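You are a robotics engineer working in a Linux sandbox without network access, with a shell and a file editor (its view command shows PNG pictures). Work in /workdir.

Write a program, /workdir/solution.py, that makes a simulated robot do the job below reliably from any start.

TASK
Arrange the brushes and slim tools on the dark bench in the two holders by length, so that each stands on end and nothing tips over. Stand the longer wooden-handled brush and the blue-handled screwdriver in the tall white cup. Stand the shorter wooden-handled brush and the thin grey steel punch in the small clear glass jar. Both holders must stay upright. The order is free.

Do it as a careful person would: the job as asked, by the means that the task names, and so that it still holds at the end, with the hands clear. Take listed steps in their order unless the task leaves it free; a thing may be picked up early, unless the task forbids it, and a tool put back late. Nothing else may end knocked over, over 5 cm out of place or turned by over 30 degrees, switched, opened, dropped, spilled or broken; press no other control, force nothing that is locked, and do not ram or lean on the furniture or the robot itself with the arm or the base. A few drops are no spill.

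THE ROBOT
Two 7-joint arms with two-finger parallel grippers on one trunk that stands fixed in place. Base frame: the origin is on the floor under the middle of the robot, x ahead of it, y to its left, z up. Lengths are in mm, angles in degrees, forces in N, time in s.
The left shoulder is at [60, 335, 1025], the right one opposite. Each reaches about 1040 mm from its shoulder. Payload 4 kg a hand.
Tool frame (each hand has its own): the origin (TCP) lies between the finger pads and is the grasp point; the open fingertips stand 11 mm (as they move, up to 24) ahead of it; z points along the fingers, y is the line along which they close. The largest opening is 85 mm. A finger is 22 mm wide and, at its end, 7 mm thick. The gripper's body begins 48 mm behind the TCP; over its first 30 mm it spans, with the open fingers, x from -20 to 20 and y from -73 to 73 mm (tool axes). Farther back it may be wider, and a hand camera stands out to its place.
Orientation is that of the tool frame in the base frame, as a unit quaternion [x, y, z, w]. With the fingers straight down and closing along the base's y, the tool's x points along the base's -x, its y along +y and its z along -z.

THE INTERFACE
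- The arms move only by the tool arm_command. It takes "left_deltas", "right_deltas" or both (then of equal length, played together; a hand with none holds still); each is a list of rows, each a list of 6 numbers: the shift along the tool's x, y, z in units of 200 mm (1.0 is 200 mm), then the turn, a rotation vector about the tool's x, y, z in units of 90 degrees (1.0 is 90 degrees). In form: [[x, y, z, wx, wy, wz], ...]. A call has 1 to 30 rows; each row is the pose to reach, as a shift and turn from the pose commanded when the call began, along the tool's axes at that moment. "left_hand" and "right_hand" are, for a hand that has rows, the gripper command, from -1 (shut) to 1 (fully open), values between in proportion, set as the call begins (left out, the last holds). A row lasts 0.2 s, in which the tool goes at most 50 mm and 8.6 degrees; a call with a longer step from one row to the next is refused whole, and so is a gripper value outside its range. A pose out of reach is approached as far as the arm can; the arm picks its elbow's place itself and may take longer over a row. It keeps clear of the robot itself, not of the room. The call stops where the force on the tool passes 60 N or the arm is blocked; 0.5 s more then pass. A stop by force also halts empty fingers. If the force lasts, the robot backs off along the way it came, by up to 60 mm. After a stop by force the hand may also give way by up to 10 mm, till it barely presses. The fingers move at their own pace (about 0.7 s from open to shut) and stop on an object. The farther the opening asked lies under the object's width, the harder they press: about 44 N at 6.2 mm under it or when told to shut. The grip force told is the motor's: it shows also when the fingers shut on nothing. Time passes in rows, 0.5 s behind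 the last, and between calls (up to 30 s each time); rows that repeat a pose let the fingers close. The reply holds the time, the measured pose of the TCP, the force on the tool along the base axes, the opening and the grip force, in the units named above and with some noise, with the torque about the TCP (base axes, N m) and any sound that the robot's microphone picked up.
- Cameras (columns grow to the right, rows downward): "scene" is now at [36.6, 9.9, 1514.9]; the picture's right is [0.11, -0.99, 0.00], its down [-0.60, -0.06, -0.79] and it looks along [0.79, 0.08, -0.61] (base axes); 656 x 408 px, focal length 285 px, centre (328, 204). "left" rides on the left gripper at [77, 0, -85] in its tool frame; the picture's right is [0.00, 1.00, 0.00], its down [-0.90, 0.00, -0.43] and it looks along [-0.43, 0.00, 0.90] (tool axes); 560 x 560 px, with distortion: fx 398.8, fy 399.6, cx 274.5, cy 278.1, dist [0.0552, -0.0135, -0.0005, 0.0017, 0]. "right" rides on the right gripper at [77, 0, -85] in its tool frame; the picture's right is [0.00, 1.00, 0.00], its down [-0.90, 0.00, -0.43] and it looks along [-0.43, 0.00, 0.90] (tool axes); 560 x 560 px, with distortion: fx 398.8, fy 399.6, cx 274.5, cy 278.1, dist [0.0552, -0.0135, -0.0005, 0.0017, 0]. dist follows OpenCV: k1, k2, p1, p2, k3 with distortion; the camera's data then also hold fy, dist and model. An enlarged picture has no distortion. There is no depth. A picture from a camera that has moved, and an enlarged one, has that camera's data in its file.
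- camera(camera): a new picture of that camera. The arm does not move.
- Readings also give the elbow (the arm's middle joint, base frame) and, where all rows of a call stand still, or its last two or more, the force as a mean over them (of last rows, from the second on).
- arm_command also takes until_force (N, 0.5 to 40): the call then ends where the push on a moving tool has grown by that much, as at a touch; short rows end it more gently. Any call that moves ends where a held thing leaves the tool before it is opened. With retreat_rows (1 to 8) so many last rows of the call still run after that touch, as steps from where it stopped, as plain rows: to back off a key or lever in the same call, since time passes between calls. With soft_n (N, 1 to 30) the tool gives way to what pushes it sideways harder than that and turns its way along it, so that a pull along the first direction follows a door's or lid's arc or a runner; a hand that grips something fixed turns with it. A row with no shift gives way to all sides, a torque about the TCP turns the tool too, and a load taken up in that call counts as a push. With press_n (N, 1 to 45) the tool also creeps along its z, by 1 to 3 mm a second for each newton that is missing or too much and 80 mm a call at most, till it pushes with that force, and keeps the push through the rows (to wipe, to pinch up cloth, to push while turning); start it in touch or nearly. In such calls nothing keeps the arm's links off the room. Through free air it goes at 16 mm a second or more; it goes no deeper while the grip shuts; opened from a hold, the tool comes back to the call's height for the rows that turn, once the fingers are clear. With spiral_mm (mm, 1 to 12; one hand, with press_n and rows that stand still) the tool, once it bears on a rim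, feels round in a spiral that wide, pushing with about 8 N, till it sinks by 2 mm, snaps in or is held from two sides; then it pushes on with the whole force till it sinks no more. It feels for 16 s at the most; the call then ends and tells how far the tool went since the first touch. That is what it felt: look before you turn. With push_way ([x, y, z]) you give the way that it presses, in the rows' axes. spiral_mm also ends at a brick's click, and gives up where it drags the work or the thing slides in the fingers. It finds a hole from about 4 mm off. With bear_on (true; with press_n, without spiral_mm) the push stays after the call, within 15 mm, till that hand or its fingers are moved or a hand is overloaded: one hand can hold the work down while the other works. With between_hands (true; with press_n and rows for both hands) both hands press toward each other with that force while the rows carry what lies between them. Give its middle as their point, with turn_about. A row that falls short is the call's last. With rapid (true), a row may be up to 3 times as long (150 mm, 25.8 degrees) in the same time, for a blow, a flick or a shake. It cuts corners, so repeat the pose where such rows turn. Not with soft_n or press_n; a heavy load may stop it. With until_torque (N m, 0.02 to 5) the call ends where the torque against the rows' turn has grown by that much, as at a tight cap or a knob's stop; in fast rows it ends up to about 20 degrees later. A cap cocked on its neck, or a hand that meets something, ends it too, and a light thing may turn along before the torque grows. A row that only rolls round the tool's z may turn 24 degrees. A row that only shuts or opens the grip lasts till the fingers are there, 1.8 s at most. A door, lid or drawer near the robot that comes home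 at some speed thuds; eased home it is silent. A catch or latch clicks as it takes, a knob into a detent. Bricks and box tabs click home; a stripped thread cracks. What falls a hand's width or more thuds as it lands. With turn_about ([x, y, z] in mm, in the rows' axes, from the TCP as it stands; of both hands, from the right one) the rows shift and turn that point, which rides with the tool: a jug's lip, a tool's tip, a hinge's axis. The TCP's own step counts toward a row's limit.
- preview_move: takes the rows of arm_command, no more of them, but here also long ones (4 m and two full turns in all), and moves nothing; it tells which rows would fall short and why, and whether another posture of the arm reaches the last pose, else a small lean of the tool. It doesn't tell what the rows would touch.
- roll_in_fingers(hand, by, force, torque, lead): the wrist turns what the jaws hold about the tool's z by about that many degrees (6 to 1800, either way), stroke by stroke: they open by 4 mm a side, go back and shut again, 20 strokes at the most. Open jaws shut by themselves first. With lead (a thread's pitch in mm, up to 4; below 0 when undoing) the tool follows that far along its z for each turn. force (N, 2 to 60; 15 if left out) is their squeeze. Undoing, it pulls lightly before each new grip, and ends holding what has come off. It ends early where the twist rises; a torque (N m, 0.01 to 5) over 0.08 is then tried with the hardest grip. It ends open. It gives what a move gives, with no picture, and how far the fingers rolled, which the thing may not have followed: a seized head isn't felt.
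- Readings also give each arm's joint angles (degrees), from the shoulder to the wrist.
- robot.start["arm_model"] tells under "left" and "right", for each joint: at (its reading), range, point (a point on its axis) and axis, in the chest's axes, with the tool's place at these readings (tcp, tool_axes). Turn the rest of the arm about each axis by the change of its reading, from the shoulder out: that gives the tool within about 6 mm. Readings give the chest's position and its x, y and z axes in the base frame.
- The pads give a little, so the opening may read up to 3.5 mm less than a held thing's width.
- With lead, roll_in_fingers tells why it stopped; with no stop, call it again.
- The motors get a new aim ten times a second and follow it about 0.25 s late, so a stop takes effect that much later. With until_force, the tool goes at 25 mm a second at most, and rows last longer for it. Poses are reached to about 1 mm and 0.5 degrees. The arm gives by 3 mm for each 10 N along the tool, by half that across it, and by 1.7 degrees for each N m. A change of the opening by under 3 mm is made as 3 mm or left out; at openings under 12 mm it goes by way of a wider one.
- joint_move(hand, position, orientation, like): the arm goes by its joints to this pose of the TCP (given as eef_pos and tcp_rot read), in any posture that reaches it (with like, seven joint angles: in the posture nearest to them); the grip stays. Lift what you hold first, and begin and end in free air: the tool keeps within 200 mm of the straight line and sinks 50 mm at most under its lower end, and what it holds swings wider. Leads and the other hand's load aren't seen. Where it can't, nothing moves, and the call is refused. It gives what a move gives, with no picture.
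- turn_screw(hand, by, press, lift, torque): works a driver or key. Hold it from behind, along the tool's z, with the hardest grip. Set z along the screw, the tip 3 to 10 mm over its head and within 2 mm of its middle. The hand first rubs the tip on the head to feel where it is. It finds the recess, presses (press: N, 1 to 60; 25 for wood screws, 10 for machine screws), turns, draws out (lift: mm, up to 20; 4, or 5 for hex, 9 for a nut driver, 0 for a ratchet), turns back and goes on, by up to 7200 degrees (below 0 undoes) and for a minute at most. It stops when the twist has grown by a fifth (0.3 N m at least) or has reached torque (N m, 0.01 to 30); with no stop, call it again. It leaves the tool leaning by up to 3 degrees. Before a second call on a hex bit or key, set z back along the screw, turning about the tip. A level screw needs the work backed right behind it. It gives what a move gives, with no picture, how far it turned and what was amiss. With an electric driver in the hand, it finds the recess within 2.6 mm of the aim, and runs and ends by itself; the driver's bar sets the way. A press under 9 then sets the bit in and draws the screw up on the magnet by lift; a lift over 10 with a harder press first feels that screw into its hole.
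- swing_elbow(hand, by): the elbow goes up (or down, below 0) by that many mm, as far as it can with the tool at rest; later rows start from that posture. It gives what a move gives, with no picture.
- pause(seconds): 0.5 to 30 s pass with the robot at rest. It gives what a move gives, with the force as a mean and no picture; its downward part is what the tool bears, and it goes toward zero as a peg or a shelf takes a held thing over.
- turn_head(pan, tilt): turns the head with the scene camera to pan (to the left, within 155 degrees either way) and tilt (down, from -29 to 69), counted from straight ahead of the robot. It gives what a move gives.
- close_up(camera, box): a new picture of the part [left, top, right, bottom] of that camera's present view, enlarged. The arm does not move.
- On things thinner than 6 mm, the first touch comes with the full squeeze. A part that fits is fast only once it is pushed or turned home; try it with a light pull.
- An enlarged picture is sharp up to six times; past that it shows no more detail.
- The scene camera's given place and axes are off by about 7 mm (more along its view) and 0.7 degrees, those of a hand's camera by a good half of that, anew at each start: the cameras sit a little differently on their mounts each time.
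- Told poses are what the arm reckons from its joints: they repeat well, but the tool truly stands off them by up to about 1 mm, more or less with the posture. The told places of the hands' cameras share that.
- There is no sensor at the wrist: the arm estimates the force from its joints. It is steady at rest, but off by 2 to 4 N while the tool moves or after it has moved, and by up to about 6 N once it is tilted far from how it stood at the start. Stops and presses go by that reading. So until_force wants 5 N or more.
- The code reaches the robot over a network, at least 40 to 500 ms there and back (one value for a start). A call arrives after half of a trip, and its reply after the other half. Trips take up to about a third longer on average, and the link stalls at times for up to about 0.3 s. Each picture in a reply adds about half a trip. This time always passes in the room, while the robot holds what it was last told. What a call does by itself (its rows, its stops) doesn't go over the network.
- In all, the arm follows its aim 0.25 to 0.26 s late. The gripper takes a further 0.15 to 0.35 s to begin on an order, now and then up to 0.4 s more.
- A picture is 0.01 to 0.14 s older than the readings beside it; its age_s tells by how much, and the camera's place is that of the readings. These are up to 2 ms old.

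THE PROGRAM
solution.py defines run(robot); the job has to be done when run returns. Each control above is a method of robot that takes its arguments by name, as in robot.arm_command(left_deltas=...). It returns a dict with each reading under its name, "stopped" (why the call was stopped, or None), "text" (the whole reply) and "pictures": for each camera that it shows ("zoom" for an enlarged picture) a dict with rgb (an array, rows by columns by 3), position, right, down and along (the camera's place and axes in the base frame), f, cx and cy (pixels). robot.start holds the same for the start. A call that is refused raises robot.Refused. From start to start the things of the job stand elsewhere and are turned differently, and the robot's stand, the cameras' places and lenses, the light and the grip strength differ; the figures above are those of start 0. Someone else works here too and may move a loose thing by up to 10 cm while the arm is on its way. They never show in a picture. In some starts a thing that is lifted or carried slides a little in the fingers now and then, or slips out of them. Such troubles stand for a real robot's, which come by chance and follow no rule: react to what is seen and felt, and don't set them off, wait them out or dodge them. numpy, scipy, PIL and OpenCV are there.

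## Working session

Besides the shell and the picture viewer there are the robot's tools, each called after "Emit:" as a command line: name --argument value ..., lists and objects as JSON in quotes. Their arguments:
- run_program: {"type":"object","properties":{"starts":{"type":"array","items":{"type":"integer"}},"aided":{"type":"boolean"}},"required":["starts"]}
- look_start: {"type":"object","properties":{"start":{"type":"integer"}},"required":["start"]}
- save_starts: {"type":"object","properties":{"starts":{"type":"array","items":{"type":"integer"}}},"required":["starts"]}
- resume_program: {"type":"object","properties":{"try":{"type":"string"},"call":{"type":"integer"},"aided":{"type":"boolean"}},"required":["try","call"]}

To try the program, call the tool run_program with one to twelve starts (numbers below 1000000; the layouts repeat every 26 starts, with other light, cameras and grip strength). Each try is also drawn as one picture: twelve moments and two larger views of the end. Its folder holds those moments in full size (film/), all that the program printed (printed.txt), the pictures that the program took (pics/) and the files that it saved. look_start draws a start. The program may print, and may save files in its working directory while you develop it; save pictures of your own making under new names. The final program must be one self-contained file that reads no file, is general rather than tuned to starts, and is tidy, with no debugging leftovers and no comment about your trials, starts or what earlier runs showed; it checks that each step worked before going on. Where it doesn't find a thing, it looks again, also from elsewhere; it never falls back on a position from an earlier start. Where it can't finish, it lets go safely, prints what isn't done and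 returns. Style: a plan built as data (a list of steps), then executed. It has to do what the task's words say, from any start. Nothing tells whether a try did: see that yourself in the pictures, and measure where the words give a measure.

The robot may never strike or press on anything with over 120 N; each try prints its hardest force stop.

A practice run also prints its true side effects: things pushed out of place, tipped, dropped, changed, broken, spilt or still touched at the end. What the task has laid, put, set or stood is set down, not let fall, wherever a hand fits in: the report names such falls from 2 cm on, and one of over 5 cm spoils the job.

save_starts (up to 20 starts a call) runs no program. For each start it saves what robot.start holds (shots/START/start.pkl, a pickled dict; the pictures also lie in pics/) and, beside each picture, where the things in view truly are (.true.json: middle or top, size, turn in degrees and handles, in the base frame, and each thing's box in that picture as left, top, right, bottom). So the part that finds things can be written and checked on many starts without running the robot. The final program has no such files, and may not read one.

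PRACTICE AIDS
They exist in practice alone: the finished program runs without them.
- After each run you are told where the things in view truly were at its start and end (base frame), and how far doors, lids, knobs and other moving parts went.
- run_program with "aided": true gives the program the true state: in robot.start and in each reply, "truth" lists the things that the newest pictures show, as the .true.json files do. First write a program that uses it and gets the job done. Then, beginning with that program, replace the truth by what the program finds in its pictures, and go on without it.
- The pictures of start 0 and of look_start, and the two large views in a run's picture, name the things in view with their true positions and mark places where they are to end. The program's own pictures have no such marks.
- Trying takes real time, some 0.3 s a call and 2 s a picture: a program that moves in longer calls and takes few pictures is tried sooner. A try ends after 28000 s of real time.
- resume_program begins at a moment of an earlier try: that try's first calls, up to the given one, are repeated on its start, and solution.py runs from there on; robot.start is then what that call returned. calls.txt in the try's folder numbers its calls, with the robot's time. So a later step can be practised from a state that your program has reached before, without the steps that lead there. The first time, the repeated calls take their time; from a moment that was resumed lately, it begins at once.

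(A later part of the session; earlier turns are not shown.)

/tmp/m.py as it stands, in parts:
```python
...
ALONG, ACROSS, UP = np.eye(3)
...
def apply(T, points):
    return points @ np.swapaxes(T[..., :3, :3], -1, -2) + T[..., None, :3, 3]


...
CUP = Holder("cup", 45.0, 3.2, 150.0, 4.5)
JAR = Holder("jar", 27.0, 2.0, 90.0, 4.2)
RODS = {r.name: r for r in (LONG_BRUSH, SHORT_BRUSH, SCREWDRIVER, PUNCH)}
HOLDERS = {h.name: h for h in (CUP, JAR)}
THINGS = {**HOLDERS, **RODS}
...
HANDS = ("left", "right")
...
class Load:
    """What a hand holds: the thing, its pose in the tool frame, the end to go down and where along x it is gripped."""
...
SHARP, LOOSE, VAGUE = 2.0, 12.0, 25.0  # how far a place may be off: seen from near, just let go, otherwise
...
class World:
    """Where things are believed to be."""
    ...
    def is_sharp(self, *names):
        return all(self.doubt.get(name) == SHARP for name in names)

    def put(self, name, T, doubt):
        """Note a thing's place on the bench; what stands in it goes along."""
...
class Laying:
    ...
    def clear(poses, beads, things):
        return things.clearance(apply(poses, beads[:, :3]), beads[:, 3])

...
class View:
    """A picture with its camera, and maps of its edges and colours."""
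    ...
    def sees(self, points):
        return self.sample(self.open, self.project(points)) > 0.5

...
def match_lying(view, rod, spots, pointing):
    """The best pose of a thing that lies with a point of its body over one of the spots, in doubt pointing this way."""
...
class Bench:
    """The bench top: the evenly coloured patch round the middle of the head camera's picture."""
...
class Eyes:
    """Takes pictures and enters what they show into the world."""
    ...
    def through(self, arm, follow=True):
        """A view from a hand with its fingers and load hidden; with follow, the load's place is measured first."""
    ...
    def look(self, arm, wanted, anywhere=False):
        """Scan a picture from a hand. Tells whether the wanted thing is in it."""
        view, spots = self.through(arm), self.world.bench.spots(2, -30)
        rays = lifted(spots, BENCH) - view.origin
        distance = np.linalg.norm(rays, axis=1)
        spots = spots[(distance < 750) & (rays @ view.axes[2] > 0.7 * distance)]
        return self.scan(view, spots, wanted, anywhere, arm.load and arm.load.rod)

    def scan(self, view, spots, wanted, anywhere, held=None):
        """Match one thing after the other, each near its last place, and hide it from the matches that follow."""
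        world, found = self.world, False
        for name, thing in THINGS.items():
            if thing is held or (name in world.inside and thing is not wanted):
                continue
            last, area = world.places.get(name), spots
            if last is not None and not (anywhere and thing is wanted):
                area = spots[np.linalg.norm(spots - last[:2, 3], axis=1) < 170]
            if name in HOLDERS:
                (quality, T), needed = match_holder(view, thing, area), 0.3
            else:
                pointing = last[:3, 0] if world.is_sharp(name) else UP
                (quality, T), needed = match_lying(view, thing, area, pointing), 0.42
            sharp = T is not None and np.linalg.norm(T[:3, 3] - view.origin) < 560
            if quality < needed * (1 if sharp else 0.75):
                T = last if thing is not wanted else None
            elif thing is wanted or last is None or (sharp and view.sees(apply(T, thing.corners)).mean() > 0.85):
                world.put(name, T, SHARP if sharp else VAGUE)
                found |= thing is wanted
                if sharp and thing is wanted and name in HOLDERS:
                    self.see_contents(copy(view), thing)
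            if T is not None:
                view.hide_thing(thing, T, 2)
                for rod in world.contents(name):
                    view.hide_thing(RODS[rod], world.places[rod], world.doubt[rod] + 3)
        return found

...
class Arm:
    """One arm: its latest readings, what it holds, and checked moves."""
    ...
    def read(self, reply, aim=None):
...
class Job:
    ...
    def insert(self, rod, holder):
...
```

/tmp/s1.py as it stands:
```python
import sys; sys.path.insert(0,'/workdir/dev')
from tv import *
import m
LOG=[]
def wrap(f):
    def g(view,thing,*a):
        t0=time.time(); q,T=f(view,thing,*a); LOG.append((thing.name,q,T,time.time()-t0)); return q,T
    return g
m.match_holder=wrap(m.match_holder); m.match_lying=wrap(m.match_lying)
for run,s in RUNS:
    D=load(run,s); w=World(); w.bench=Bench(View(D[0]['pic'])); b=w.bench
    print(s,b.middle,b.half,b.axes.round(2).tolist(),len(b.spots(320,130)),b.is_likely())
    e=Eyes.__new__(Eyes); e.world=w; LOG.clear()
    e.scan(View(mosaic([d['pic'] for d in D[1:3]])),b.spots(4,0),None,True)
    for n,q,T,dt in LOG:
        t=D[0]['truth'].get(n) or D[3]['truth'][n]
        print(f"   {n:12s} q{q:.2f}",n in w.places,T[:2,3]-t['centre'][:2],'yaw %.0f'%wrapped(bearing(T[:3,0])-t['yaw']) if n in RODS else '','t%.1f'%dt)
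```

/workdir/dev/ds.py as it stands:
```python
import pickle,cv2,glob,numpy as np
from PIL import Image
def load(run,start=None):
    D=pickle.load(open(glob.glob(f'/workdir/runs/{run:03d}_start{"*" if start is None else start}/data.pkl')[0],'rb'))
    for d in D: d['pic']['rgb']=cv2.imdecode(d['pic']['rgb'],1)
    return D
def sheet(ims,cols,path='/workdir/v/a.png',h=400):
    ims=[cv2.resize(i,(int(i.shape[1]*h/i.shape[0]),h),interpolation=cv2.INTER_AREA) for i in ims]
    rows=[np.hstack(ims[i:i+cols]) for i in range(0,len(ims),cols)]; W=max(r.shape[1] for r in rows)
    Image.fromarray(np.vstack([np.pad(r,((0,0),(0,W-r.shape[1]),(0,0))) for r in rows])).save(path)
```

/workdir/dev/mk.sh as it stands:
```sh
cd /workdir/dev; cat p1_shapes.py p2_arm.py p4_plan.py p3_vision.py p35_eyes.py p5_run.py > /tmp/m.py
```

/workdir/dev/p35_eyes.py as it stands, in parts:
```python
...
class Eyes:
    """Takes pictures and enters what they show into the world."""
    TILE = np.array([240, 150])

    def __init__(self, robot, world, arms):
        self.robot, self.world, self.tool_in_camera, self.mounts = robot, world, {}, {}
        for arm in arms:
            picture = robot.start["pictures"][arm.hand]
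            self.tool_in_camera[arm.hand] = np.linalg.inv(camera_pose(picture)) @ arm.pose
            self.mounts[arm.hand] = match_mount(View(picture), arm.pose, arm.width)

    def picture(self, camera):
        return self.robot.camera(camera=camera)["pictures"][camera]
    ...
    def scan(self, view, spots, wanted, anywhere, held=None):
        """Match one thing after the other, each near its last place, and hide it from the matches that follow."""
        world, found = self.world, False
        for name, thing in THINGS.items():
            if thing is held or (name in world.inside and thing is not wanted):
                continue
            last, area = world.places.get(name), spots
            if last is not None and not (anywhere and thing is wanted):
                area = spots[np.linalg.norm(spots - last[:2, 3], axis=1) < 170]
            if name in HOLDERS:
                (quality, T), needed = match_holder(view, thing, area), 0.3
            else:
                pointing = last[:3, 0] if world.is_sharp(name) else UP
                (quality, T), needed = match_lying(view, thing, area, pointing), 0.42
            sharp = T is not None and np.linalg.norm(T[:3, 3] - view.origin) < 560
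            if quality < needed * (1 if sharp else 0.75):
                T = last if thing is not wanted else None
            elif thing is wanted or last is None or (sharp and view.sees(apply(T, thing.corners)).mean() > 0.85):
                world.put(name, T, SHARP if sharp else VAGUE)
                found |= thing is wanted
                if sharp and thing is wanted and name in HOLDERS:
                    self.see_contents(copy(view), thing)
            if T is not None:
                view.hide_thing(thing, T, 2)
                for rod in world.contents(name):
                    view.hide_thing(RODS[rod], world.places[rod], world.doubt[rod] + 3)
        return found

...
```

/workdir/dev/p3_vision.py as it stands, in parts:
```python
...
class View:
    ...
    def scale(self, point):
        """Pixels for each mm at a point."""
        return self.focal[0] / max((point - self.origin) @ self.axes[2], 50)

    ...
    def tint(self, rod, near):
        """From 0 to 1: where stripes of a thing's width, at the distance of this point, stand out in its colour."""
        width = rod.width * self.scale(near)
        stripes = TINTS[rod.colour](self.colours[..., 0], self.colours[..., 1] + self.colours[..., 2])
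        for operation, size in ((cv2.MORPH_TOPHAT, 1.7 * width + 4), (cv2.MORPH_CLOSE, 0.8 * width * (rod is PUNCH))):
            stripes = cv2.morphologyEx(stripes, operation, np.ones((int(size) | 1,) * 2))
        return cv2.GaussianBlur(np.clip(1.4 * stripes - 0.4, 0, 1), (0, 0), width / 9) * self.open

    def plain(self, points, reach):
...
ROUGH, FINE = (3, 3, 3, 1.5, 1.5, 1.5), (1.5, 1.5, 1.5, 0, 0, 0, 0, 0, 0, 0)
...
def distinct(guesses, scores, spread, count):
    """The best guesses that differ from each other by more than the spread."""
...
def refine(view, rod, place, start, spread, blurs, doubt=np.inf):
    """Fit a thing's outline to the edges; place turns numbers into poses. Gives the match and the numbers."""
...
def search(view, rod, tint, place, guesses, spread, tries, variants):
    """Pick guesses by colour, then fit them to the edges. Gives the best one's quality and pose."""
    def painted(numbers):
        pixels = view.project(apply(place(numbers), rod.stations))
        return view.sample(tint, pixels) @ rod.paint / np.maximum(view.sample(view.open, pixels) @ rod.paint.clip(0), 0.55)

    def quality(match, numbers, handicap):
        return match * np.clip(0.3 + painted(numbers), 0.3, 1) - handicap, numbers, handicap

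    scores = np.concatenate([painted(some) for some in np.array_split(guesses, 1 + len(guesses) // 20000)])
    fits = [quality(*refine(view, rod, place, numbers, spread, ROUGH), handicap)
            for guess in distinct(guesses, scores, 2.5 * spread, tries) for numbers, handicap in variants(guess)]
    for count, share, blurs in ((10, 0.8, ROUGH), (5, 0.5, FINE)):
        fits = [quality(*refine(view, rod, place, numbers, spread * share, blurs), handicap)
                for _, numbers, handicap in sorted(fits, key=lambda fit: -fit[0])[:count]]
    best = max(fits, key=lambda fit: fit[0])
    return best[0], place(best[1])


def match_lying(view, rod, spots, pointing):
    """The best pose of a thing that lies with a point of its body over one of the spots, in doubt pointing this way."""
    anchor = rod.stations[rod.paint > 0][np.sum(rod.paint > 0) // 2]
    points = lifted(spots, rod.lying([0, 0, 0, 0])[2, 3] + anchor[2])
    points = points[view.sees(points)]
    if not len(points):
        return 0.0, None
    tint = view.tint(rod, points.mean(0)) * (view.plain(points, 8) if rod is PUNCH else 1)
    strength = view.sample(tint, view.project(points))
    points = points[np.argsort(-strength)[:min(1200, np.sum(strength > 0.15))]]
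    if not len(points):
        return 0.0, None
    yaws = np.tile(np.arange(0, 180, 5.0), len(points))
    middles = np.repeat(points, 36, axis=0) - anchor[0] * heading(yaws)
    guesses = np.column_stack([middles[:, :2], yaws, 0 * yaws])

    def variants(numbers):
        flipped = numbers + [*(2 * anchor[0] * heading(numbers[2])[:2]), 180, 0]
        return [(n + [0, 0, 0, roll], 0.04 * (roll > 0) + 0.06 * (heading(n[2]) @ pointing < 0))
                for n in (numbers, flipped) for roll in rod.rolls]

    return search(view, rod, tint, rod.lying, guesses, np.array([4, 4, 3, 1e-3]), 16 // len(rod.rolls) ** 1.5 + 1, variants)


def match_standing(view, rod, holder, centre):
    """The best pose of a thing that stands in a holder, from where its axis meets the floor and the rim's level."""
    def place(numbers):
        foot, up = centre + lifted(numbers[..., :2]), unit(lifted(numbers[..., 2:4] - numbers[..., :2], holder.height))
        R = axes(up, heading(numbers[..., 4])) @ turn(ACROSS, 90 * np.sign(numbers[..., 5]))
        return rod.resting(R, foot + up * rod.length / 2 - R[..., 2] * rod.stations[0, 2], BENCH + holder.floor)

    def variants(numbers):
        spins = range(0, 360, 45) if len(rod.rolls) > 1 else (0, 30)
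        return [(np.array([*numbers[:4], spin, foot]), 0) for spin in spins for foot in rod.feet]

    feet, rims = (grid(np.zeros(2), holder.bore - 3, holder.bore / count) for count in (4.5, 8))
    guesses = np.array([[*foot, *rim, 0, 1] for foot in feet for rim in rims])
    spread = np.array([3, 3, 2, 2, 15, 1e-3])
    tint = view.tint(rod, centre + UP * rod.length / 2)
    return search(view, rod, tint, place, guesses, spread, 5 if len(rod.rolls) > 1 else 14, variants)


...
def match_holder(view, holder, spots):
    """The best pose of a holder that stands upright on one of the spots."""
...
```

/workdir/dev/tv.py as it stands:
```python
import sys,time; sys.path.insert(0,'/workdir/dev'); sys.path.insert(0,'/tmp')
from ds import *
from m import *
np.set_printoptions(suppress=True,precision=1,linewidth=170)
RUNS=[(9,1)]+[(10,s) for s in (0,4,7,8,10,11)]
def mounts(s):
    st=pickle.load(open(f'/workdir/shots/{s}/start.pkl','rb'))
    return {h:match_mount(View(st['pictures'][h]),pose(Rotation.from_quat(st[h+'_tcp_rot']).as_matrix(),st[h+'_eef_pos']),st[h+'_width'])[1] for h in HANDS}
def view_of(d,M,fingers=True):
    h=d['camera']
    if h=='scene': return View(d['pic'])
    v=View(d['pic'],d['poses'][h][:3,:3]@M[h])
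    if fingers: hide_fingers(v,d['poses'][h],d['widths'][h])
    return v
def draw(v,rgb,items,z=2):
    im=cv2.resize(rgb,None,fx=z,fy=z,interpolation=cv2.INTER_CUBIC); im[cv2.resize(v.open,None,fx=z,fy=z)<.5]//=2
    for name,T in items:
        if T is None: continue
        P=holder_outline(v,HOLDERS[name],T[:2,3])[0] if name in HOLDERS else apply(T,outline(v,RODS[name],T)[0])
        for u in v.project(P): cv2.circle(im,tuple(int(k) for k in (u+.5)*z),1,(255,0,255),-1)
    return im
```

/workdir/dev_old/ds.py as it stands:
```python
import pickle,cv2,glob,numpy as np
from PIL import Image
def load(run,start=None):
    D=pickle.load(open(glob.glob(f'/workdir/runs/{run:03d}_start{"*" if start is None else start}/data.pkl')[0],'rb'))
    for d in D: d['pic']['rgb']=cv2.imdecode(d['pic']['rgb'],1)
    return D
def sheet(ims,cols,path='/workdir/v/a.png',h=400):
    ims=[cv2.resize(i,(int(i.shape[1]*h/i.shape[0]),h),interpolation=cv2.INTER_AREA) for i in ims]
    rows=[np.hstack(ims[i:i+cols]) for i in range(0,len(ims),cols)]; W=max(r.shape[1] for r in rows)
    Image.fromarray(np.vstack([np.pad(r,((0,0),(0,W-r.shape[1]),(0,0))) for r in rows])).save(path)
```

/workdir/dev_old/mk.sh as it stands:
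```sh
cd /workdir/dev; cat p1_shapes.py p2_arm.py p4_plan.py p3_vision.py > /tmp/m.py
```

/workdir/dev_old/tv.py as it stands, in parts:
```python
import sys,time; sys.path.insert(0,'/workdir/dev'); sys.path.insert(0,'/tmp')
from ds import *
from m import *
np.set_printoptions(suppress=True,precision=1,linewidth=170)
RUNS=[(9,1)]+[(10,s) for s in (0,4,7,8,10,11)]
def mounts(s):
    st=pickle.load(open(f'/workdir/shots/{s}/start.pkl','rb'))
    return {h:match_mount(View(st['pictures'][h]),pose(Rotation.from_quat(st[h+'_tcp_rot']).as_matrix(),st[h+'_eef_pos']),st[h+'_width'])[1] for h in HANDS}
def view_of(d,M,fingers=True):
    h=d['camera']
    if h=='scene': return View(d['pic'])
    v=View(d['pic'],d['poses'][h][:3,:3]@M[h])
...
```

```bash
cd /workdir && python - <<'E'
p='dev/p3_vision.py'; s=open(p).read()
old='''        return cv2.GaussianBlur(np.clip(1.4 * stripes - 0.4, 0, 1), (0, 0), width / 9) * self.open
'''
new='''        gaudy = cv2.dilate(np.uint8(self.colours[..., 2] > 0.95), np.ones((int(30 * self.scale(near)) | 1,) * 2))
        return cv2.GaussianBlur(np.clip(1.4 * stripes - 0.4, 0, 1), (0, 0), width / 9) * self.open * (gaudy == 0)
'''
assert old in s; s=s.replace(old,new)
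old='''    fits = [quality(*refine(view, rod, place, numbers, spread, ROUGH), handicap)
            for guess in distinct(guesses, scores, 2.5 * spread, tries) for numbers, handicap in variants(guess)]
'''
new='''    picked = distinct(guesses, scores, 2.5 * spread, tries) + distinct(guesses, scores, 20 * spread, 3)[1:]
    fits = [quality(*refine(view, rod, place, numbers, spread, ROUGH), handicap)
            for guess in picked for numbers, handicap in variants(guess)]
'''
assert old in s; s=s.replace(old,new)
open(p,'w').write(s)
E
sh dev/mk.sh; export OMP_NUM_THREADS=1 OPENBLAS_NUM_THREADS=1; python /tmp/s1.py | grep -E "short|True$"; (python /tmp/s2.py 0 > /tmp/o0 2>&1 &  python /tmp/s2.py 1 > /tmp/o1 2>&1; wait); cat /tmp/o0 /tmp/o1
```

```text
1 [ 764. -344.] [300. 856.] [[1.0, -0.0], [-0.0, -1.0]] 17 True
   short brush  q0.70 True [-8.2  7.1] yaw 1 t0.5
0 [ 791.9 -300.3] [308.2 845.3] [[1.0, 0.01], [-0.01, 1.0]] 17 True
   short brush  q0.69 True [15.6 -4.4] yaw 1 t0.5
4 [ 760. -152.] [288. 648.] [[1.0, -0.0], [-0.0, -1.0]] 10 True
   short brush  q0.54 True [-3.9 -5.8] yaw -0 t0.5
7 [910. 142.] [ 319.6 1001.3] [[0.71, 0.71], [-0.71, 0.71]] 13 True
   short brush  q0.71 True [9.9 5.9] yaw 1 t0.4
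8 [ 764.5 -332.1] [312.4 869.7] [[1.0, 0.01], [-0.01, 1.0]] 17 True
   short brush  q0.65 True [ -2.3 -12.8] yaw -0 t0.4
10 [ 759.1 -191.6] [294.  666.2] [[1.0, 0.01], [-0.01, 1.0]] 15 True
   short brush  q0.58 True [ -7.8 -16.8] yaw 1 t0.6
11 [ 756.7 -303.2] [311.1 812.5] [[1.0, -0.02], [-0.02, -1.0]] 17 True
   short brush  q0.63 True [-7.2  2. ] yaw -1 t0.5
1 3   ok  t3.3 cup q0.27 e1 v0.4 d362 | *jar q0.60 e1 v1.0 d317 U
1 4   ok  t0.7 *short q0.70 e2 v1.0 d262 U
1 5   ok  t0.7 *short q0.68 e2 v1.0 d174 U
1 9 L ok  t1.3 *jar q0.54 e3 v1.0 d321 U
1 14   ok  t4.1 cup q0.26 e1 v0.4 d362 | *jar q0.52 e1 v1.0 d316 U
1 15   ok  t0.5 *punch q0.71 e2 v1.0 d266 U
1 16   ok  t0.6 *punch q0.69 e2 v1.0 d178 U
1 20 L ok  t2.3 *jar q0.40 e3 v1.0 d321 U
1 25   ok  t1.8 *cup q0.80 e1 v1.0 d372 U | jar q0.30 e1 v0.7 d404
1 26   ok  t2.8 *long  q0.88 e2F v1.0 d264 U!!! | screw q0.70 e3 v1.0 d337 U
1 27   ok  t1.2 *long  q0.89 e2F v0.8 d179 U!!!
1 31 L ok  t1.6 *cup q0.79 e1 v0.9 d375 U
1 36   ok  t3.7 *cup q0.73 e1 v1.0 d371 U | jar q0.31 e1 v0.7 d402
1 37   ok  t1.7 *screw q0.69 e1 v1.0 d248 U
1 38   ok  t1.3 *screw q0.67 e1 v0.9 d159 U
1 42 L ok  t4.2 *cup q0.72 e1 v0.9 d376 U
1 47   ok  t2.7 cup q0.26 e1 v0.4 d361 | *jar q0.44 e0 v1.0 d316 U
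1 48   ok ['screw'] t3.6 *cup q0.68 e1 v1.0 d372 U | jar q0.30 e2 v0.7 d403
4 3   ok  t3.5 *jar q0.65 e2 v1.0 d324 U | short q0.74 e2 v1.0 d334 U | screw q0.67 e1 v1.0 d359 U
4 4   ok  t2.4 jar q0.51 e0 v0.8 d304 | *short q0.78 e1 v1.0 d267 U
4 5   ok  t1.5 *short q0.79 e0 v1.0 d178 U
4 10 L ok  t3.8 cup q0.26 e3 v0.4 d422 | *jar q0.57 e1 v1.0 d325 U | long  q0.73 e3 v0.8 d441
4 17   ok  t4.2 *jar q0.49 e2 v1.0 d323 U | screw q0.66 e2 v1.0 d358 U
8 3   ok  t4.8 cup q0.70 e0 v0.6 d349 | *jar q0.68 e0 v1.0 d323 U | short q0.41 e1 v0.5 d380
8 4   ok  t2.9 *short q0.74 e0 v1.0 d255 U
8 5   ok  t1.8 *short q0.77 e1 v1.0 d165 U
8 10 L ok  t2.0 cup q0.73 e0 v0.4 d331 | *jar q0.59 e0 v1.0 d326 U | punch q0.62 e2 v1.0 d502 U
8 17   ok  t3.8 cup q0.69 e1 v0.6 d348 | *jar q0.58 e0 v1.0 d322 U
8 18   ok  t0.6 *punch q0.45 e1 v0.7 d271 U
8 19   ok  t0.7 *punch q0.67 e1 v0.8 d178 U
8 25   ok  t4.3 screw q0.73 e1 v1.0 d271 U | *punch q0.73 e1 v1.0 d260 U
8 26   ok  t2.8 screw q0.45 e1 v0.4 d184 | *punch q0.71 e2 v1.0 d163 U
8 31 L ok  t3.3 *jar q0.47 e0 v1.0 d325 U
8 38   ok  t2.3 *cup q0.84 e1 v1.0 d379 U | jar q0.41 e1 v1.0 d399 U
8 39   ok  t1.3 *long  q0.87 e0 v1.0 d270 U
8 40   ok  t1.0 *long  q0.90 e1 v0.8 d185 U
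8 45 L ok  t1.8 *cup q0.76 e1 v1.0 d380 U
8 52   ok  t4.4 *cup q0.71 e0 v1.0 d382 U | jar q0.41 e0 v1.0 d406 U | screw q0.32 e2 v0.5 d440
8 53   ok  t2.4 *screw q0.78 e0 v1.0 d271 U
8 54   ok  t1.7 *screw q0.73 e1 v1.0 d185 U
8 59 L ok  t3.9 *cup q0.70 e0 v0.9 d382 U | jar q0.30 e0 v0.6 d431
8 66   ok  t3.3 cup q0.44 e1 v0.4 d317 | *jar q0.39 e1 v1.0 d314 U
8 67   ok  t4.4 *cup q0.67 e0 v1.0 d378 U | jar q0.40 e0 v1.0 d410 U
11 3   ok  t3.6 *jar q0.63 e1 v1.0 d320 U | short q0.68 e1 v0.5 d405
11 4   ok  t3.6 *short q0.74 e1 v1.0 d266 U
11 5   ok  t2.5 *short q0.79 e0 v1.0 d178 U
11 10 L ok  t2.7 *jar q0.61 e0 v1.0 d323 U
11 17   ok  t4.9 *jar q0.45 e1 v1.0 d318 U
11 18   ok  t0.8 *punch q0.56 e1 v0.9 d272 U
11 19   ok  t0.8 *punch q0.68 e1 v0.8 d178 U
0 3   ok  t1.8 cup q0.42 e1 v0.5 d334 | *jar q0.54 e1 v1.0 d323 U
0 4   ok  t2.5 cup q0.28 e1 v0.4 d312 | *short q0.71 e1F v1.0 d265 U!!! | screw q0.58 e1 v0.5 d281 | punch q0.41 e52F v0.4 d317
0 5   ok  t3.1 *short q0.68 e1 v1.0 d175 U | screw q0.53 e1 v0.5 d198
0 10 L ok  t1.4 *jar q0.60 e1 v1.0 d327 U
0 17   ok  t2.1 *jar q0.47 e1 v1.0 d315 U
0 18   ok  t2.1 *punch q0.68 e1 v1.0 d254 U
0 19   ok  t1.1 *punch q0.57 e1 v1.0 d164 U
0 24 L ok  t2.3 *jar q0.51 e1 v1.0 d327 U
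0 31   ok  t1.3 *cup q0.80 e1 v1.0 d381 U | jar q0.37 e1 v1.0 d445 U
0 32   ok  t0.7 *long  q0.89 e1F v1.0 d267 U!!!
0 33   ok  t0.9 *long  q0.88 e1F v0.8 d182 U!!!
0 38 L ok  t1.6 *cup q0.79 e2 v0.9 d379 U
0 45   ok  t4.2 *cup q0.69 e1 v1.0 d385 U | jar q0.39 e1 v0.6 d430 | screw q0.72 e1 v0.7 d441
0 46   ok  t2.0 *screw q0.82 e1 v1.0 d274 U
0 47   ok  t1.3 *screw q0.73 e1 v1.0 d188 U
0 52 L ok  t4.5 *cup q0.69 e1 v0.8 d384 U | jar q0.26 e2 v0.7 d439
0 59   ok  t2.7 cup q0.32 e1 v0.3 d362 | *jar q0.32 e1 v1.0 d374 U
0 60   ok  t3.5 *cup q0.68 e1 v1.0 d381 U | jar q0.37 e2 v1.0 d444 U
7 3   ok  t3.4 *jar q0.62 e1 v1.0 d325 U | screw q0.80 e2 v0.9 d376 U
7 4   ok  t2.1 *short q0.74 e2 v1.0 d270 U | screw q0.33 e8 v0.6 d294
7 5   ok  t1.1 *short q0.69 e2 v1.0 d182 U
7 10 L ok  t2.2 *jar q0.58 e1 v1.0 d326 U | punch q0.41 e103F v0.6 d576
7 17   ok  t4.2 *jar q0.52 e2 v1.0 d325 U
7 18   ok  t1.0 *punch q0.73 e2 v1.0 d274 U
7 19   ok  t2.3 *punch q0.68 e1 v1.0 d186 U
7 24 L ok  t6.3 *jar q0.39 e1 v1.0 d326 U
7 31   ok  t2.8 *cup q0.80 e1 v1.0 d384 U | long  q0.82 e3 v0.7 d417 | screw q0.66 e2 v1.0 d396 U
7 32   ok  t2.6 *long  q0.79 e3 v1.0 d273 U
7 33   ok  t1.9 *long  q0.84 e2F v0.8 d188 U!!!
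7 40   ok  t3.2 *cup q0.80 e2 v1.0 d384 U | jar q0.27 e2 v0.6 d488 | long  q0.76 e2 v1.0 d401 U | screw q0.67 e1 v1.0 d394 U
7 41   ok  t2.4 cup q0.27 e2 v0.5 d337 | *long  q0.80 e2F v1.0 d272 U!!!
7 42   ok  t1.5 *long  q0.84 e2F v0.8 d187 U!!!
7 47 L ok  t2.2 *cup q0.60 e3 v0.9 d386 U | screw q0.32 e108F v0.3 d381
7 54   ok  t3.5 *cup q0.69 e2 v1.0 d384 U | jar q0.27 e3 v0.6 d488 | screw q0.67 e2 v1.0 d395 U
7 55   ok  t2.3 jar q0.28 e1 v0.5 d329 | *screw q0.73 e1 v1.0 d258 U
7 56   ok  t2.4 *screw q0.69 e0 v0.9 d169 U
7 61 L ok  t3.5 *cup q0.61 e1 v0.9 d383 U
7 68   ok  t2.4 *jar q0.42 e1 v1.0 d325 U
7 69   ok  t3.4 *cup q0.62 e1 v1.0 d385 U
10 3   ok  t1.0 *jar q0.54 e2 v1.0 d312 U
10 4   ok  t1.2 *short q0.73 e1 v1.0 d265 U | punch q0.43 e2 v1.0 d344 U
10 5   ok  t1.2 *short q0.71 e1 v1.0 d177 U
10 10 L ok  t1.8 cup q0.34 e0 v0.4 d421 | *jar q0.52 e2 v1.0 d324 U
10 17   ok  t3.3 *jar q0.47 e1 v1.0 d310 U
10 18   ok  t1.9 *punch q0.64 e1 v1.0 d250 U
10 19   ok  t0.7 *punch q0.65 e1 v0.8 d159 U
10 25   ok  t1.9 *jar q0.46 e1 v1.0 d310 U
10 26   ok  t1.7 *punch q0.66 e2 v1.0 d249 U
10 27   ok  t0.9 *punch q0.62 e1 v0.9 d159 U
10 32 L ok  t5.3 *jar q0.41 e2 v1.0 d323 U
10 39   ok  t1.3 *cup q0.79 e1 v1.0 d367 U
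10 40   ok  t1.5 *long  q0.84 e1 v1.0 d253 U
10 41   ok  t1.3 *long  q0.80 e1F v0.5 d167 U!!!
10 46 L ok  t1.4 *cup q0.79 e1 v0.8 d371 U
10 53   ok  t3.6 *cup q0.73 e1 v1.0 d368 U
10 54   ok  t1.4 *screw q0.73 e1 v0.9 d249 U
10 55   ok  t1.4 *screw q0.61 e0 v0.9 d154 U
10 60 L ok  t3.5 *cup q0.62 e1 v0.9 d380 U | jar q0.34 e3 v0.8 d466
10 67   ok  t2.9 *jar q0.41 e2 v1.0 d310 U
10 68   ok  t3.4 *cup q0.72 e1 v1.0 d367 U
```

```bash
cd /workdir && python - <<'E'
p='dev/p35_eyes.py'; s=open(p).read()
old='''                pointing = last[:3, 0] if world.is_sharp(name) else UP
                (quality, T), needed = match_lying(view, thing, area, pointing), 0.42
'''
new='''                (quality, T), needed = match_lying(view, thing, area, UP if last is None else last[:3, 0]), 0.42
'''
assert old in s; s=s.replace(old,new); open(p,'w').write(s)
E
sh dev/mk.sh; cat > /tmp/s6.py <<'E'
import sys; sys.path.insert(0,'/workdir/dev')
from tv import *
import m
from types import SimpleNamespace as NS
LOG=[]; known={}
def wrap(f):
    def g(view,thing,area,*a):
        c=np.array(known[thing.name]['centre'][:2]) if thing.name in known else np.zeros(2)
        far=ALL[np.linalg.norm(ALL-c,axis=1)>(20 if thing.name in HOLDERS else 130)]
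        q,T=f(view,thing,far,*a)
        if T is not None and np.linalg.norm(T[:2,3]-c)>12: LOG.append((thing.name,q,view.sees(apply(T,thing.corners)).mean(),np.linalg.norm(T[:3,3]-view.origin),np.linalg.norm(T[:2,3]-c)))
        return f(view,thing,area,*a)
    return g
m.match_holder=wrap(m.match_holder); m.match_lying=wrap(m.match_lying)
sc=Eyes.scan
def scan(self,view,spots,*a):
    global ALL; ALL=spots; return sc(self,view,spots,*a)
Eyes.scan=scan
for run,s in RUNS[int(sys.argv[1])::2]:
    D=load(run,s); b=Bench(View(D[0]['pic'])); st=pickle.load(open(f'/workdir/shots/{s}/start.pkl','rb'))
    rb=NS(start=st); arms={h:Arm(rb,h,None) for h in HANDS}; e=Eyes(rb,None,arms.values()); known.clear()
    for i,d in enumerate(D):
        known.update(d['truth'])
        if d['kind'] not in ('holder','lying') or i%2: continue
        w=World(bench=b,inside=dict(d['inside'])); e.world=w; LOG.clear(); h=d['camera']; a=arms[h]; a.width=d['widths'][h]; a.load=None
        if d.get('load'): n,g,f=d['load']; a.load=Load(RODS[n],g,f,0)
        for n,T in d['places'].items(): w.places[n]=T; w.doubt[n]=SHARP
        e.picture=lambda c:d['pic']; e.look(a,THINGS[d['name']])
        print(s,i,' | '.join(f"{n[:5]} q{q:.2f} v{v:.1f} d{dd:.0f} e{err:.0f}" for n,q,v,dd,err in LOG if q>(.18 if n in HOLDERS else .3)),flush=True)
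E
export OMP_NUM_THREADS=1 OPENBLAS_NUM_THREADS=1; (python /tmp/s6.py 0 > /tmp/o0 2>&1 &  python /tmp/s6.py 1 > /tmp/o1 2>&1; wait); cat /tmp/o0 /tmp/o1 | awk 'NF>2'
```

```text
1 42 cup q0.19 v0.4 d376 e89
8 38 jar q0.30 v0.4 d374 e132
8 52 cup q0.27 v0.7 d440 e223 | jar q0.23 v0.4 d427 e324
8 66 cup q0.20 v0.4 d309 e23
0 18 cup q0.18 v0.8 d263 e199
0 24 cup q0.19 v0.7 d320 e151
0 38 cup q0.20 v0.3 d377 e90
0 46 cup q0.19 v0.8 d304 e294
0 52 cup q0.18 v0.5 d407 e87
7 4 cup q0.18 v0.8 d285 e314
7 10 cup q0.24 v0.3 d623 e519 | jar q0.30 v0.6 d461 e271 | long  q0.35 v0.6 d578 e702
7 18 cup q0.26 v0.4 d287 e507 | jar q0.20 v0.4 d290 e384
10 4 jar q0.19 v0.8 d287 e523
10 40 long  q0.40 v0.5 d279 e188
10 46 cup q0.21 v0.6 d366 e18 | jar q0.20 v0.6 d627 e707
```

```bash
cd /workdir && cat > /tmp/s7.py <<'E'
import sys; sys.path.insert(0,'/workdir/dev')
from tv import *
import m
from types import SimpleNamespace as NS
ims=[]
f=m.match_standing
def g(view,rod,*a):
    q,T=f(view,rod,*a); print('   standing',rod.name,round(float(q),2)); items.append((rod.name,T)); return q,T
m.match_standing=g
for (run,s),i in (((10,8),18),((10,11),18),((10,10),4),((9,1),48),((10,0),59),((10,7),69)):
    D=load(run,s); b=Bench(View(D[0]['pic'])); st=pickle.load(open(f'/workdir/shots/{s}/start.pkl','rb'))
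    rb=NS(start=st); arms={h:Arm(rb,h,None) for h in HANDS}; e=Eyes(rb,None,arms.values()); d=D[i]; items=[]
    w=World(bench=b,inside=dict(d['inside'])); e.world=w; a=arms[d['camera']]; a.width=d['widths'][a.hand]
    for n,T in d['places'].items(): w.places[n]=T; w.doubt[n]=LOOSE
    e.picture=lambda c:d['pic']; print(s,i); e.look(a,THINGS[d['name']])
    ims.append(draw(e.through(a),d['pic']['rgb'],items+[(d['name'],w.places[d['name']])],2))
sheet(ims,3,'/workdir/v/a.png',660)
E
python /tmp/s7.py
```

```text
8 18
11 18
10 4
1 48
   standing long brush 0.35
   standing screwdriver 0.17
0 59
   standing short brush 0.49
   standing punch 0.62
7 69
   standing long brush 0.35
   standing screwdriver 0.56
```

View /workdir/v/a.png

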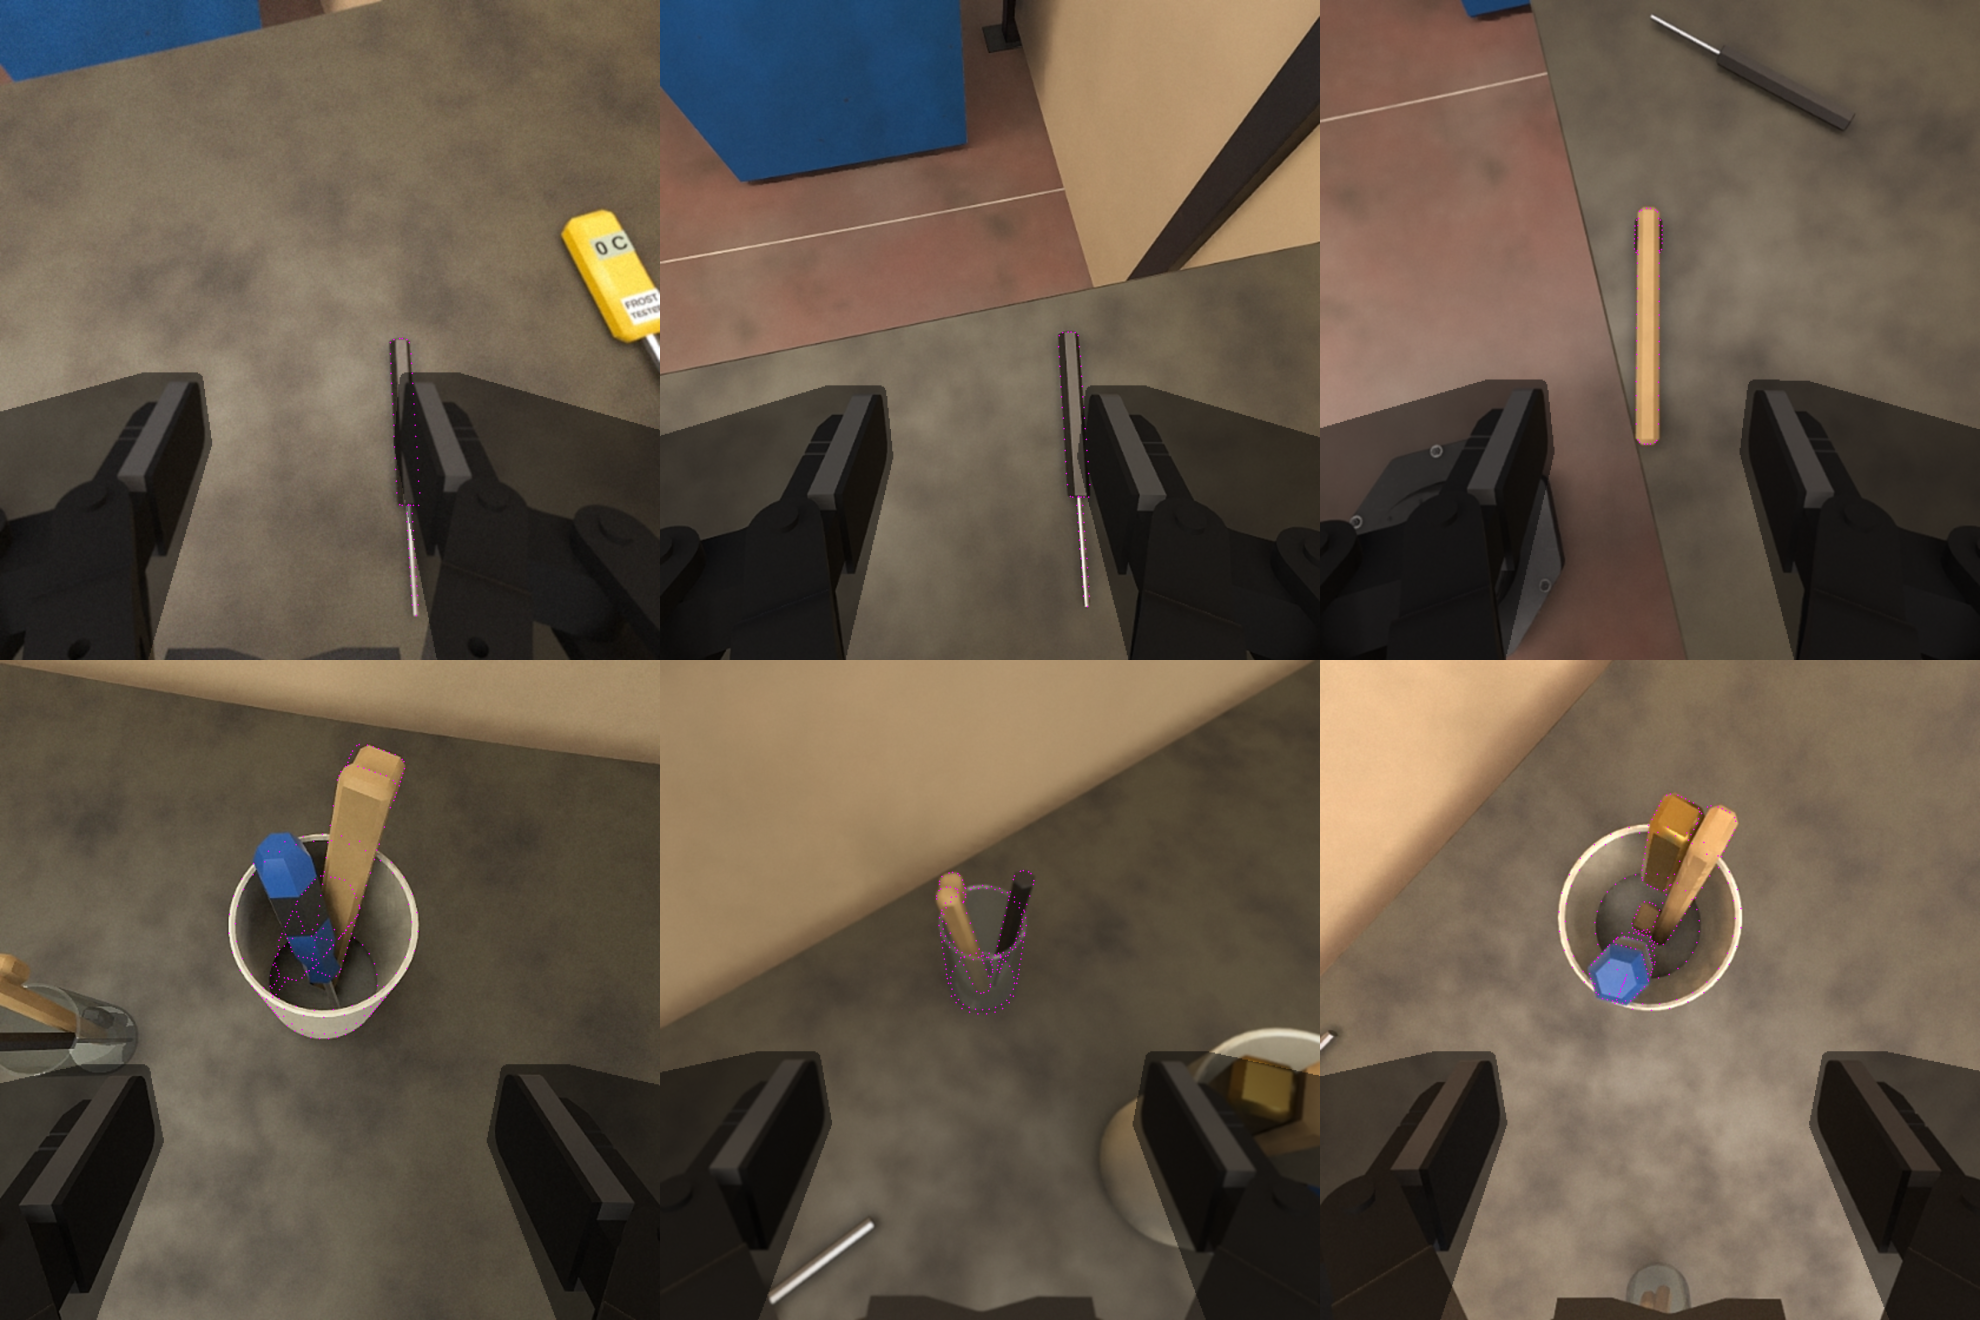

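```bash
cd /workdir && cat > /tmp/s8.py <<'E'
import sys; sys.path.insert(0,'/workdir/dev')
from tv import *
import m
from types import SimpleNamespace as NS
f=m.match_standing; se=m.search; row=[]
def g(view,rod,h,c):
    out=[]
    for k in (1,3,'d'):
        def s2(view,rod,tint,place,guesses,spread,tries,variants):
            if k=='d':
                d0=m.distinct; m.distinct=lambda gs,sc,sp,n: d0(gs,sc,sp*[2.4,2.4,1.3,1.3,1,1],n)
                try: return se(view,rod,tint,place,guesses,spread,tries*1.5,variants)
                finally: m.distinct=d0
            return se(view,rod,tint,place,guesses,spread,tries*k,variants)
        m.search=s2; t0=time.time(); q,T=f(view,rod,h,c); m.search=se
        t=d['truth'].get(rod.name); out.append(f"{q:.2f} e{np.linalg.norm(T[:3,3]-t['centre']) if t else -1:.0f} t{time.time()-t0:.1f}")
    row.append(rod.name[:5]+' '+' / '.join(out)); return q,T
m.match_standing=g
for run,s in RUNS[int(sys.argv[1])::2]:
    D=load(run,s); b=Bench(View(D[0]['pic'])); st=pickle.load(open(f'/workdir/shots/{s}/start.pkl','rb'))
    rb=NS(start=st); arms={h:Arm(rb,h,None) for h in HANDS}; e=Eyes(rb,None,arms.values())
    for i,d in enumerate(D):
        if d['kind']!='holder' or d['name'] not in d['inside'].values() or d.get('load'): continue
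        w=World(bench=b,inside=dict(d['inside'])); e.world=w; a=arms[d['camera']]; a.width=d['widths'][a.hand]; row.clear()
        for n,T in d['places'].items(): w.places[n]=T; w.doubt[n]=LOOSE
        e.picture=lambda c:d['pic']; e.look(a,THINGS[d['name']]); print(s,i,' | '.join(row),flush=True)
E
export OMP_NUM_THREADS=1 OPENBLAS_NUM_THREADS=1; (python /tmp/s8.py 0 > /tmp/o0 2>&1 &  python /tmp/s8.py 1 > /tmp/o1 2>&1; wait); cat /tmp/o0 /tmp/o1
```

```text
1 14 short 0.56 e1 t1.2 / 0.56 e1 t3.3 / 0.56 e1 t1.7
1 36 long  0.48 e2 t2.0 / 0.48 e2 t3.4 / 0.48 e2 t1.9
1 47 short 0.44 e1 t2.9 / 0.44 e1 t2.9 / 0.38 e5 t1.3 | punch 0.72 e4 t0.3 / 0.72 e4 t0.7 / 0.67 e1 t0.4
1 48 long  0.35 e5 t1.6 / 0.35 e5 t3.4 / 0.33 e19 t2.1 | screw 0.32 e53 t0.7 / 0.32 e53 t1.4 / 0.57 e1 t0.9
4 17 short 0.57 e2 t2.5 / 0.57 e2 t5.8 / 0.57 e2 t1.4
8 17 short 0.61 e1 t1.5 / 0.61 e1 t3.5 / 0.61 e1 t1.4
8 52 long  0.45 e1 t1.4 / 0.45 e1 t3.6 / 0.45 e1 t1.6
8 66 short 0.69 e0 t1.3 / 0.69 e0 t3.2 / 0.69 e0 t1.6 | punch 0.55 e1 t0.7 / 0.55 e1 t1.3 / 0.55 e1 t0.5
8 67 long  0.61 e1 t1.8 / 0.61 e1 t3.7 / 0.61 e1 t2.2 | screw 0.48 e10 t0.8 / 0.48 e10 t1.4 / 0.48 e10 t0.9
11 17 short 0.63 e1 t1.4 / 0.62 e1 t2.6 / 0.64 e1 t1.7
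0 17 short 0.52 e2 t1.8 / 0.53 e2 t3.5 / 0.53 e2 t1.4
0 45 long  0.52 e1 t2.7 / 0.51 e1 t7.7 / 0.51 e1 t7.2
0 59 short 0.49 e1 t3.6 / 0.49 e1 t5.4 / 0.49 e1 t2.0 | punch 0.62 e5 t0.8 / 0.62 e5 t1.9 / 0.62 e5 t0.4
0 60 long  0.33 e2 t1.5 / 0.33 e24 t3.2 / 0.33 e2 t2.2 | screw 0.58 e9 t0.8 / 0.58 e9 t1.4 / 0.59 e13 t0.9
7 17 short 0.59 e3 t3.7 / 0.59 e3 t4.0 / 0.58 e3 t1.5
7 54 long  0.37 e1 t1.4 / 0.37 e1 t3.2 / 0.37 e1 t2.3
7 68 short 0.58 e1 t1.4 / 0.58 e1 t2.6 / 0.58 e1 t1.4 | punch 0.59 e12 t0.5 / 0.60 e13 t1.0 / 0.60 e13 t0.4
7 69 long  0.35 e1 t1.9 / 0.35 e1 t4.0 / 0.38 e20 t2.6 | screw 0.63 e2 t0.7 / 0.58 e6 t1.8 / 0.58 e6 t0.7
10 17 short 0.53 e2 t1.4 / 0.53 e2 t2.7 / 0.53 e2 t1.6
10 25 short 0.54 e1 t1.2 / 0.54 e1 t3.0 / 0.54 e1 t1.5
10 53 long  0.60 e4 t1.4 / 0.60 e4 t3.3 / 0.60 e4 t2.1
10 67 short 0.61 e2 t1.4 / 0.61 e2 t2.9 / 0.61 e2 t1.5 | punch 0.72 e2 t0.4 / 0.72 e2 t0.8 / 0.72 e2 t0.5
10 68 long  0.53 e4 t1.5 / 0.52 e4 t3.5 / 0.54 e4 t2.4 | screw 0.67 e17 t0.7 / 0.67 e16 t1.4 / 0.67 e16 t0.8
```

```bash
cd /workdir && python - <<'E'
def sub(path, old, new):
    s=open(path).read(); assert old in s, old[:50]; open(path,'w').write(s.replace(old,new))
p='dev/p3_vision.py'
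sub(p,'''    picked = distinct(guesses, scores, 2.5 * spread, tries) + distinct(guesses, scores, 20 * spread, 3)[1:]
''','''    picked = np.unique([guess for apartness, count in ((2.5, tries), (6, tries), (20, 3))
                        for guess in distinct(guesses, scores, apartness * spread, count)], axis=0)
''')
sub(p,"np.array([4, 4, 3, 1e-3]), 16 // len(rod.rolls) ** 1.5 + 1, variants)","np.array([4, 4, 3, 1e-3]), 10 // len(rod.rolls), variants)")
sub(p,"5 if len(rod.rolls) > 1 else 14, variants)","4 if len(rod.rolls) > 1 else 14, variants)")
p='dev/p35_eyes.py'
s=open(p).read(); i,j=s.index("            if name in HOLDERS:\n                (quality"),s.index("                world.put(name, T, SHARP")
s=s[:i]+'''            if name in HOLDERS:
                quality, T = match_holder(view, thing, area)
            else:
                quality, T = match_lying(view, thing, area, UP if last is None else last[:3, 0])
            sharp = T is not None and np.linalg.norm(T[:3, 3] - view.origin) < 560
            in_view = 0 if T is None else view.sees(apply(T, thing.corners)).mean()
            if quality < self.NEEDED.get(name, 0.4) * (1 if sharp else 0.75) + 0.15 * (1 - in_view):
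                T = None if thing is wanted else last
            elif thing is wanted or last is None or (sharp and in_view > 0.85):
'''+s[j:]
s=s.replace('''    TILE = np.array([240, 150])
''','''    TILE = np.array([240, 150])
    NEEDED = {CUP.name: 0.42, JAR.name: 0.28}  # quality of a match from near; for the other things it is 0.4
''')
open(p,'w').write(s)
E
sh dev/mk.sh; export OMP_NUM_THREADS=1 OPENBLAS_NUM_THREADS=1; python /tmp/s1.py | awk '{printf "%s %s %s |", $1,$2,$3} /punch/{print ""}'; (python /tmp/s2.py 0 u > /tmp/o0 2>&1 &  python /tmp/s2.py 1 u > /tmp/o1 2>&1; wait); cat /tmp/o0 /tmp/o1 | grep -E "FAIL|!!!|\[|Error"
```

```text
1 [ 764. |cup q0.57 True |jar q0.40 True |long brush q0.50 |short brush q0.70 |screwdriver q0.68 True |punch q0.50 True |
0 [ 791.9 |cup q0.48 True |jar q0.37 True |long brush q0.51 |short brush q0.69 |screwdriver q0.66 True |punch q0.58 True |
4 [ 760. |cup q0.48 True |jar q0.34 True |long brush q0.56 |short brush q0.54 |screwdriver q0.68 True |punch q0.59 True |
7 [910. 142.] |cup q0.47 True |jar q0.33 True |long brush q0.61 |short brush q0.71 |screwdriver q0.65 True |punch q0.36 True |
8 [ 764.5 |cup q0.49 True |jar q0.28 False |long brush q0.50 |short brush q0.65 |screwdriver q0.65 True |punch q0.58 True |
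10 [ 759.1 |cup q0.45 True |jar q0.27 True |long brush q0.49 |short brush q0.58 |screwdriver q0.62 True |punch q0.47 True |
11 [ 756.7 |cup q0.51 True |jar q0.37 True |long brush q0.41 |short brush q0.63 |screwdriver q0.71 True |punch q0.57 True |
1 26   ok  t5.8 *long  q0.88 e2F v1.0 d264 U!!! | screw q0.70 e3 v1.0 d337 U
1 27   ok  t4.7 *long  q0.89 e2F v0.8 d179 U!!!
8 40   ok  t2.7 *long  q0.90 e1F v0.8 d185 U!!!
0 4   ok  t6.7 cup q0.28 e1 v0.4 d312 | long  q0.25 e367F v1.0 d272 | *short q0.71 e1F v1.0 d265 U!!! | screw q0.58 e1 v0.5 d281 U | punch q0.41 e52F v0.4 d317
0 32   ok  t3.3 *long  q0.89 e1F v1.0 d267 U!!!
0 33   ok  t2.5 *long  q0.88 e1F v0.8 d182 U!!!
0 47   FAIL  t1.2 *screw q0.31 e109F v0.9 d180
7 10 L ok  t6.6 *jar q0.58 e1 v1.0 d326 U | long  q0.35 e702 v0.6 d578 | punch q0.41 e103F v0.6 d576 U!!!
7 33   ok  t2.8 *long  q0.84 e2F v0.8 d188 U!!!
10 41   ok  t2.4 *long  q0.80 e1F v0.5 d167 U!!!
```

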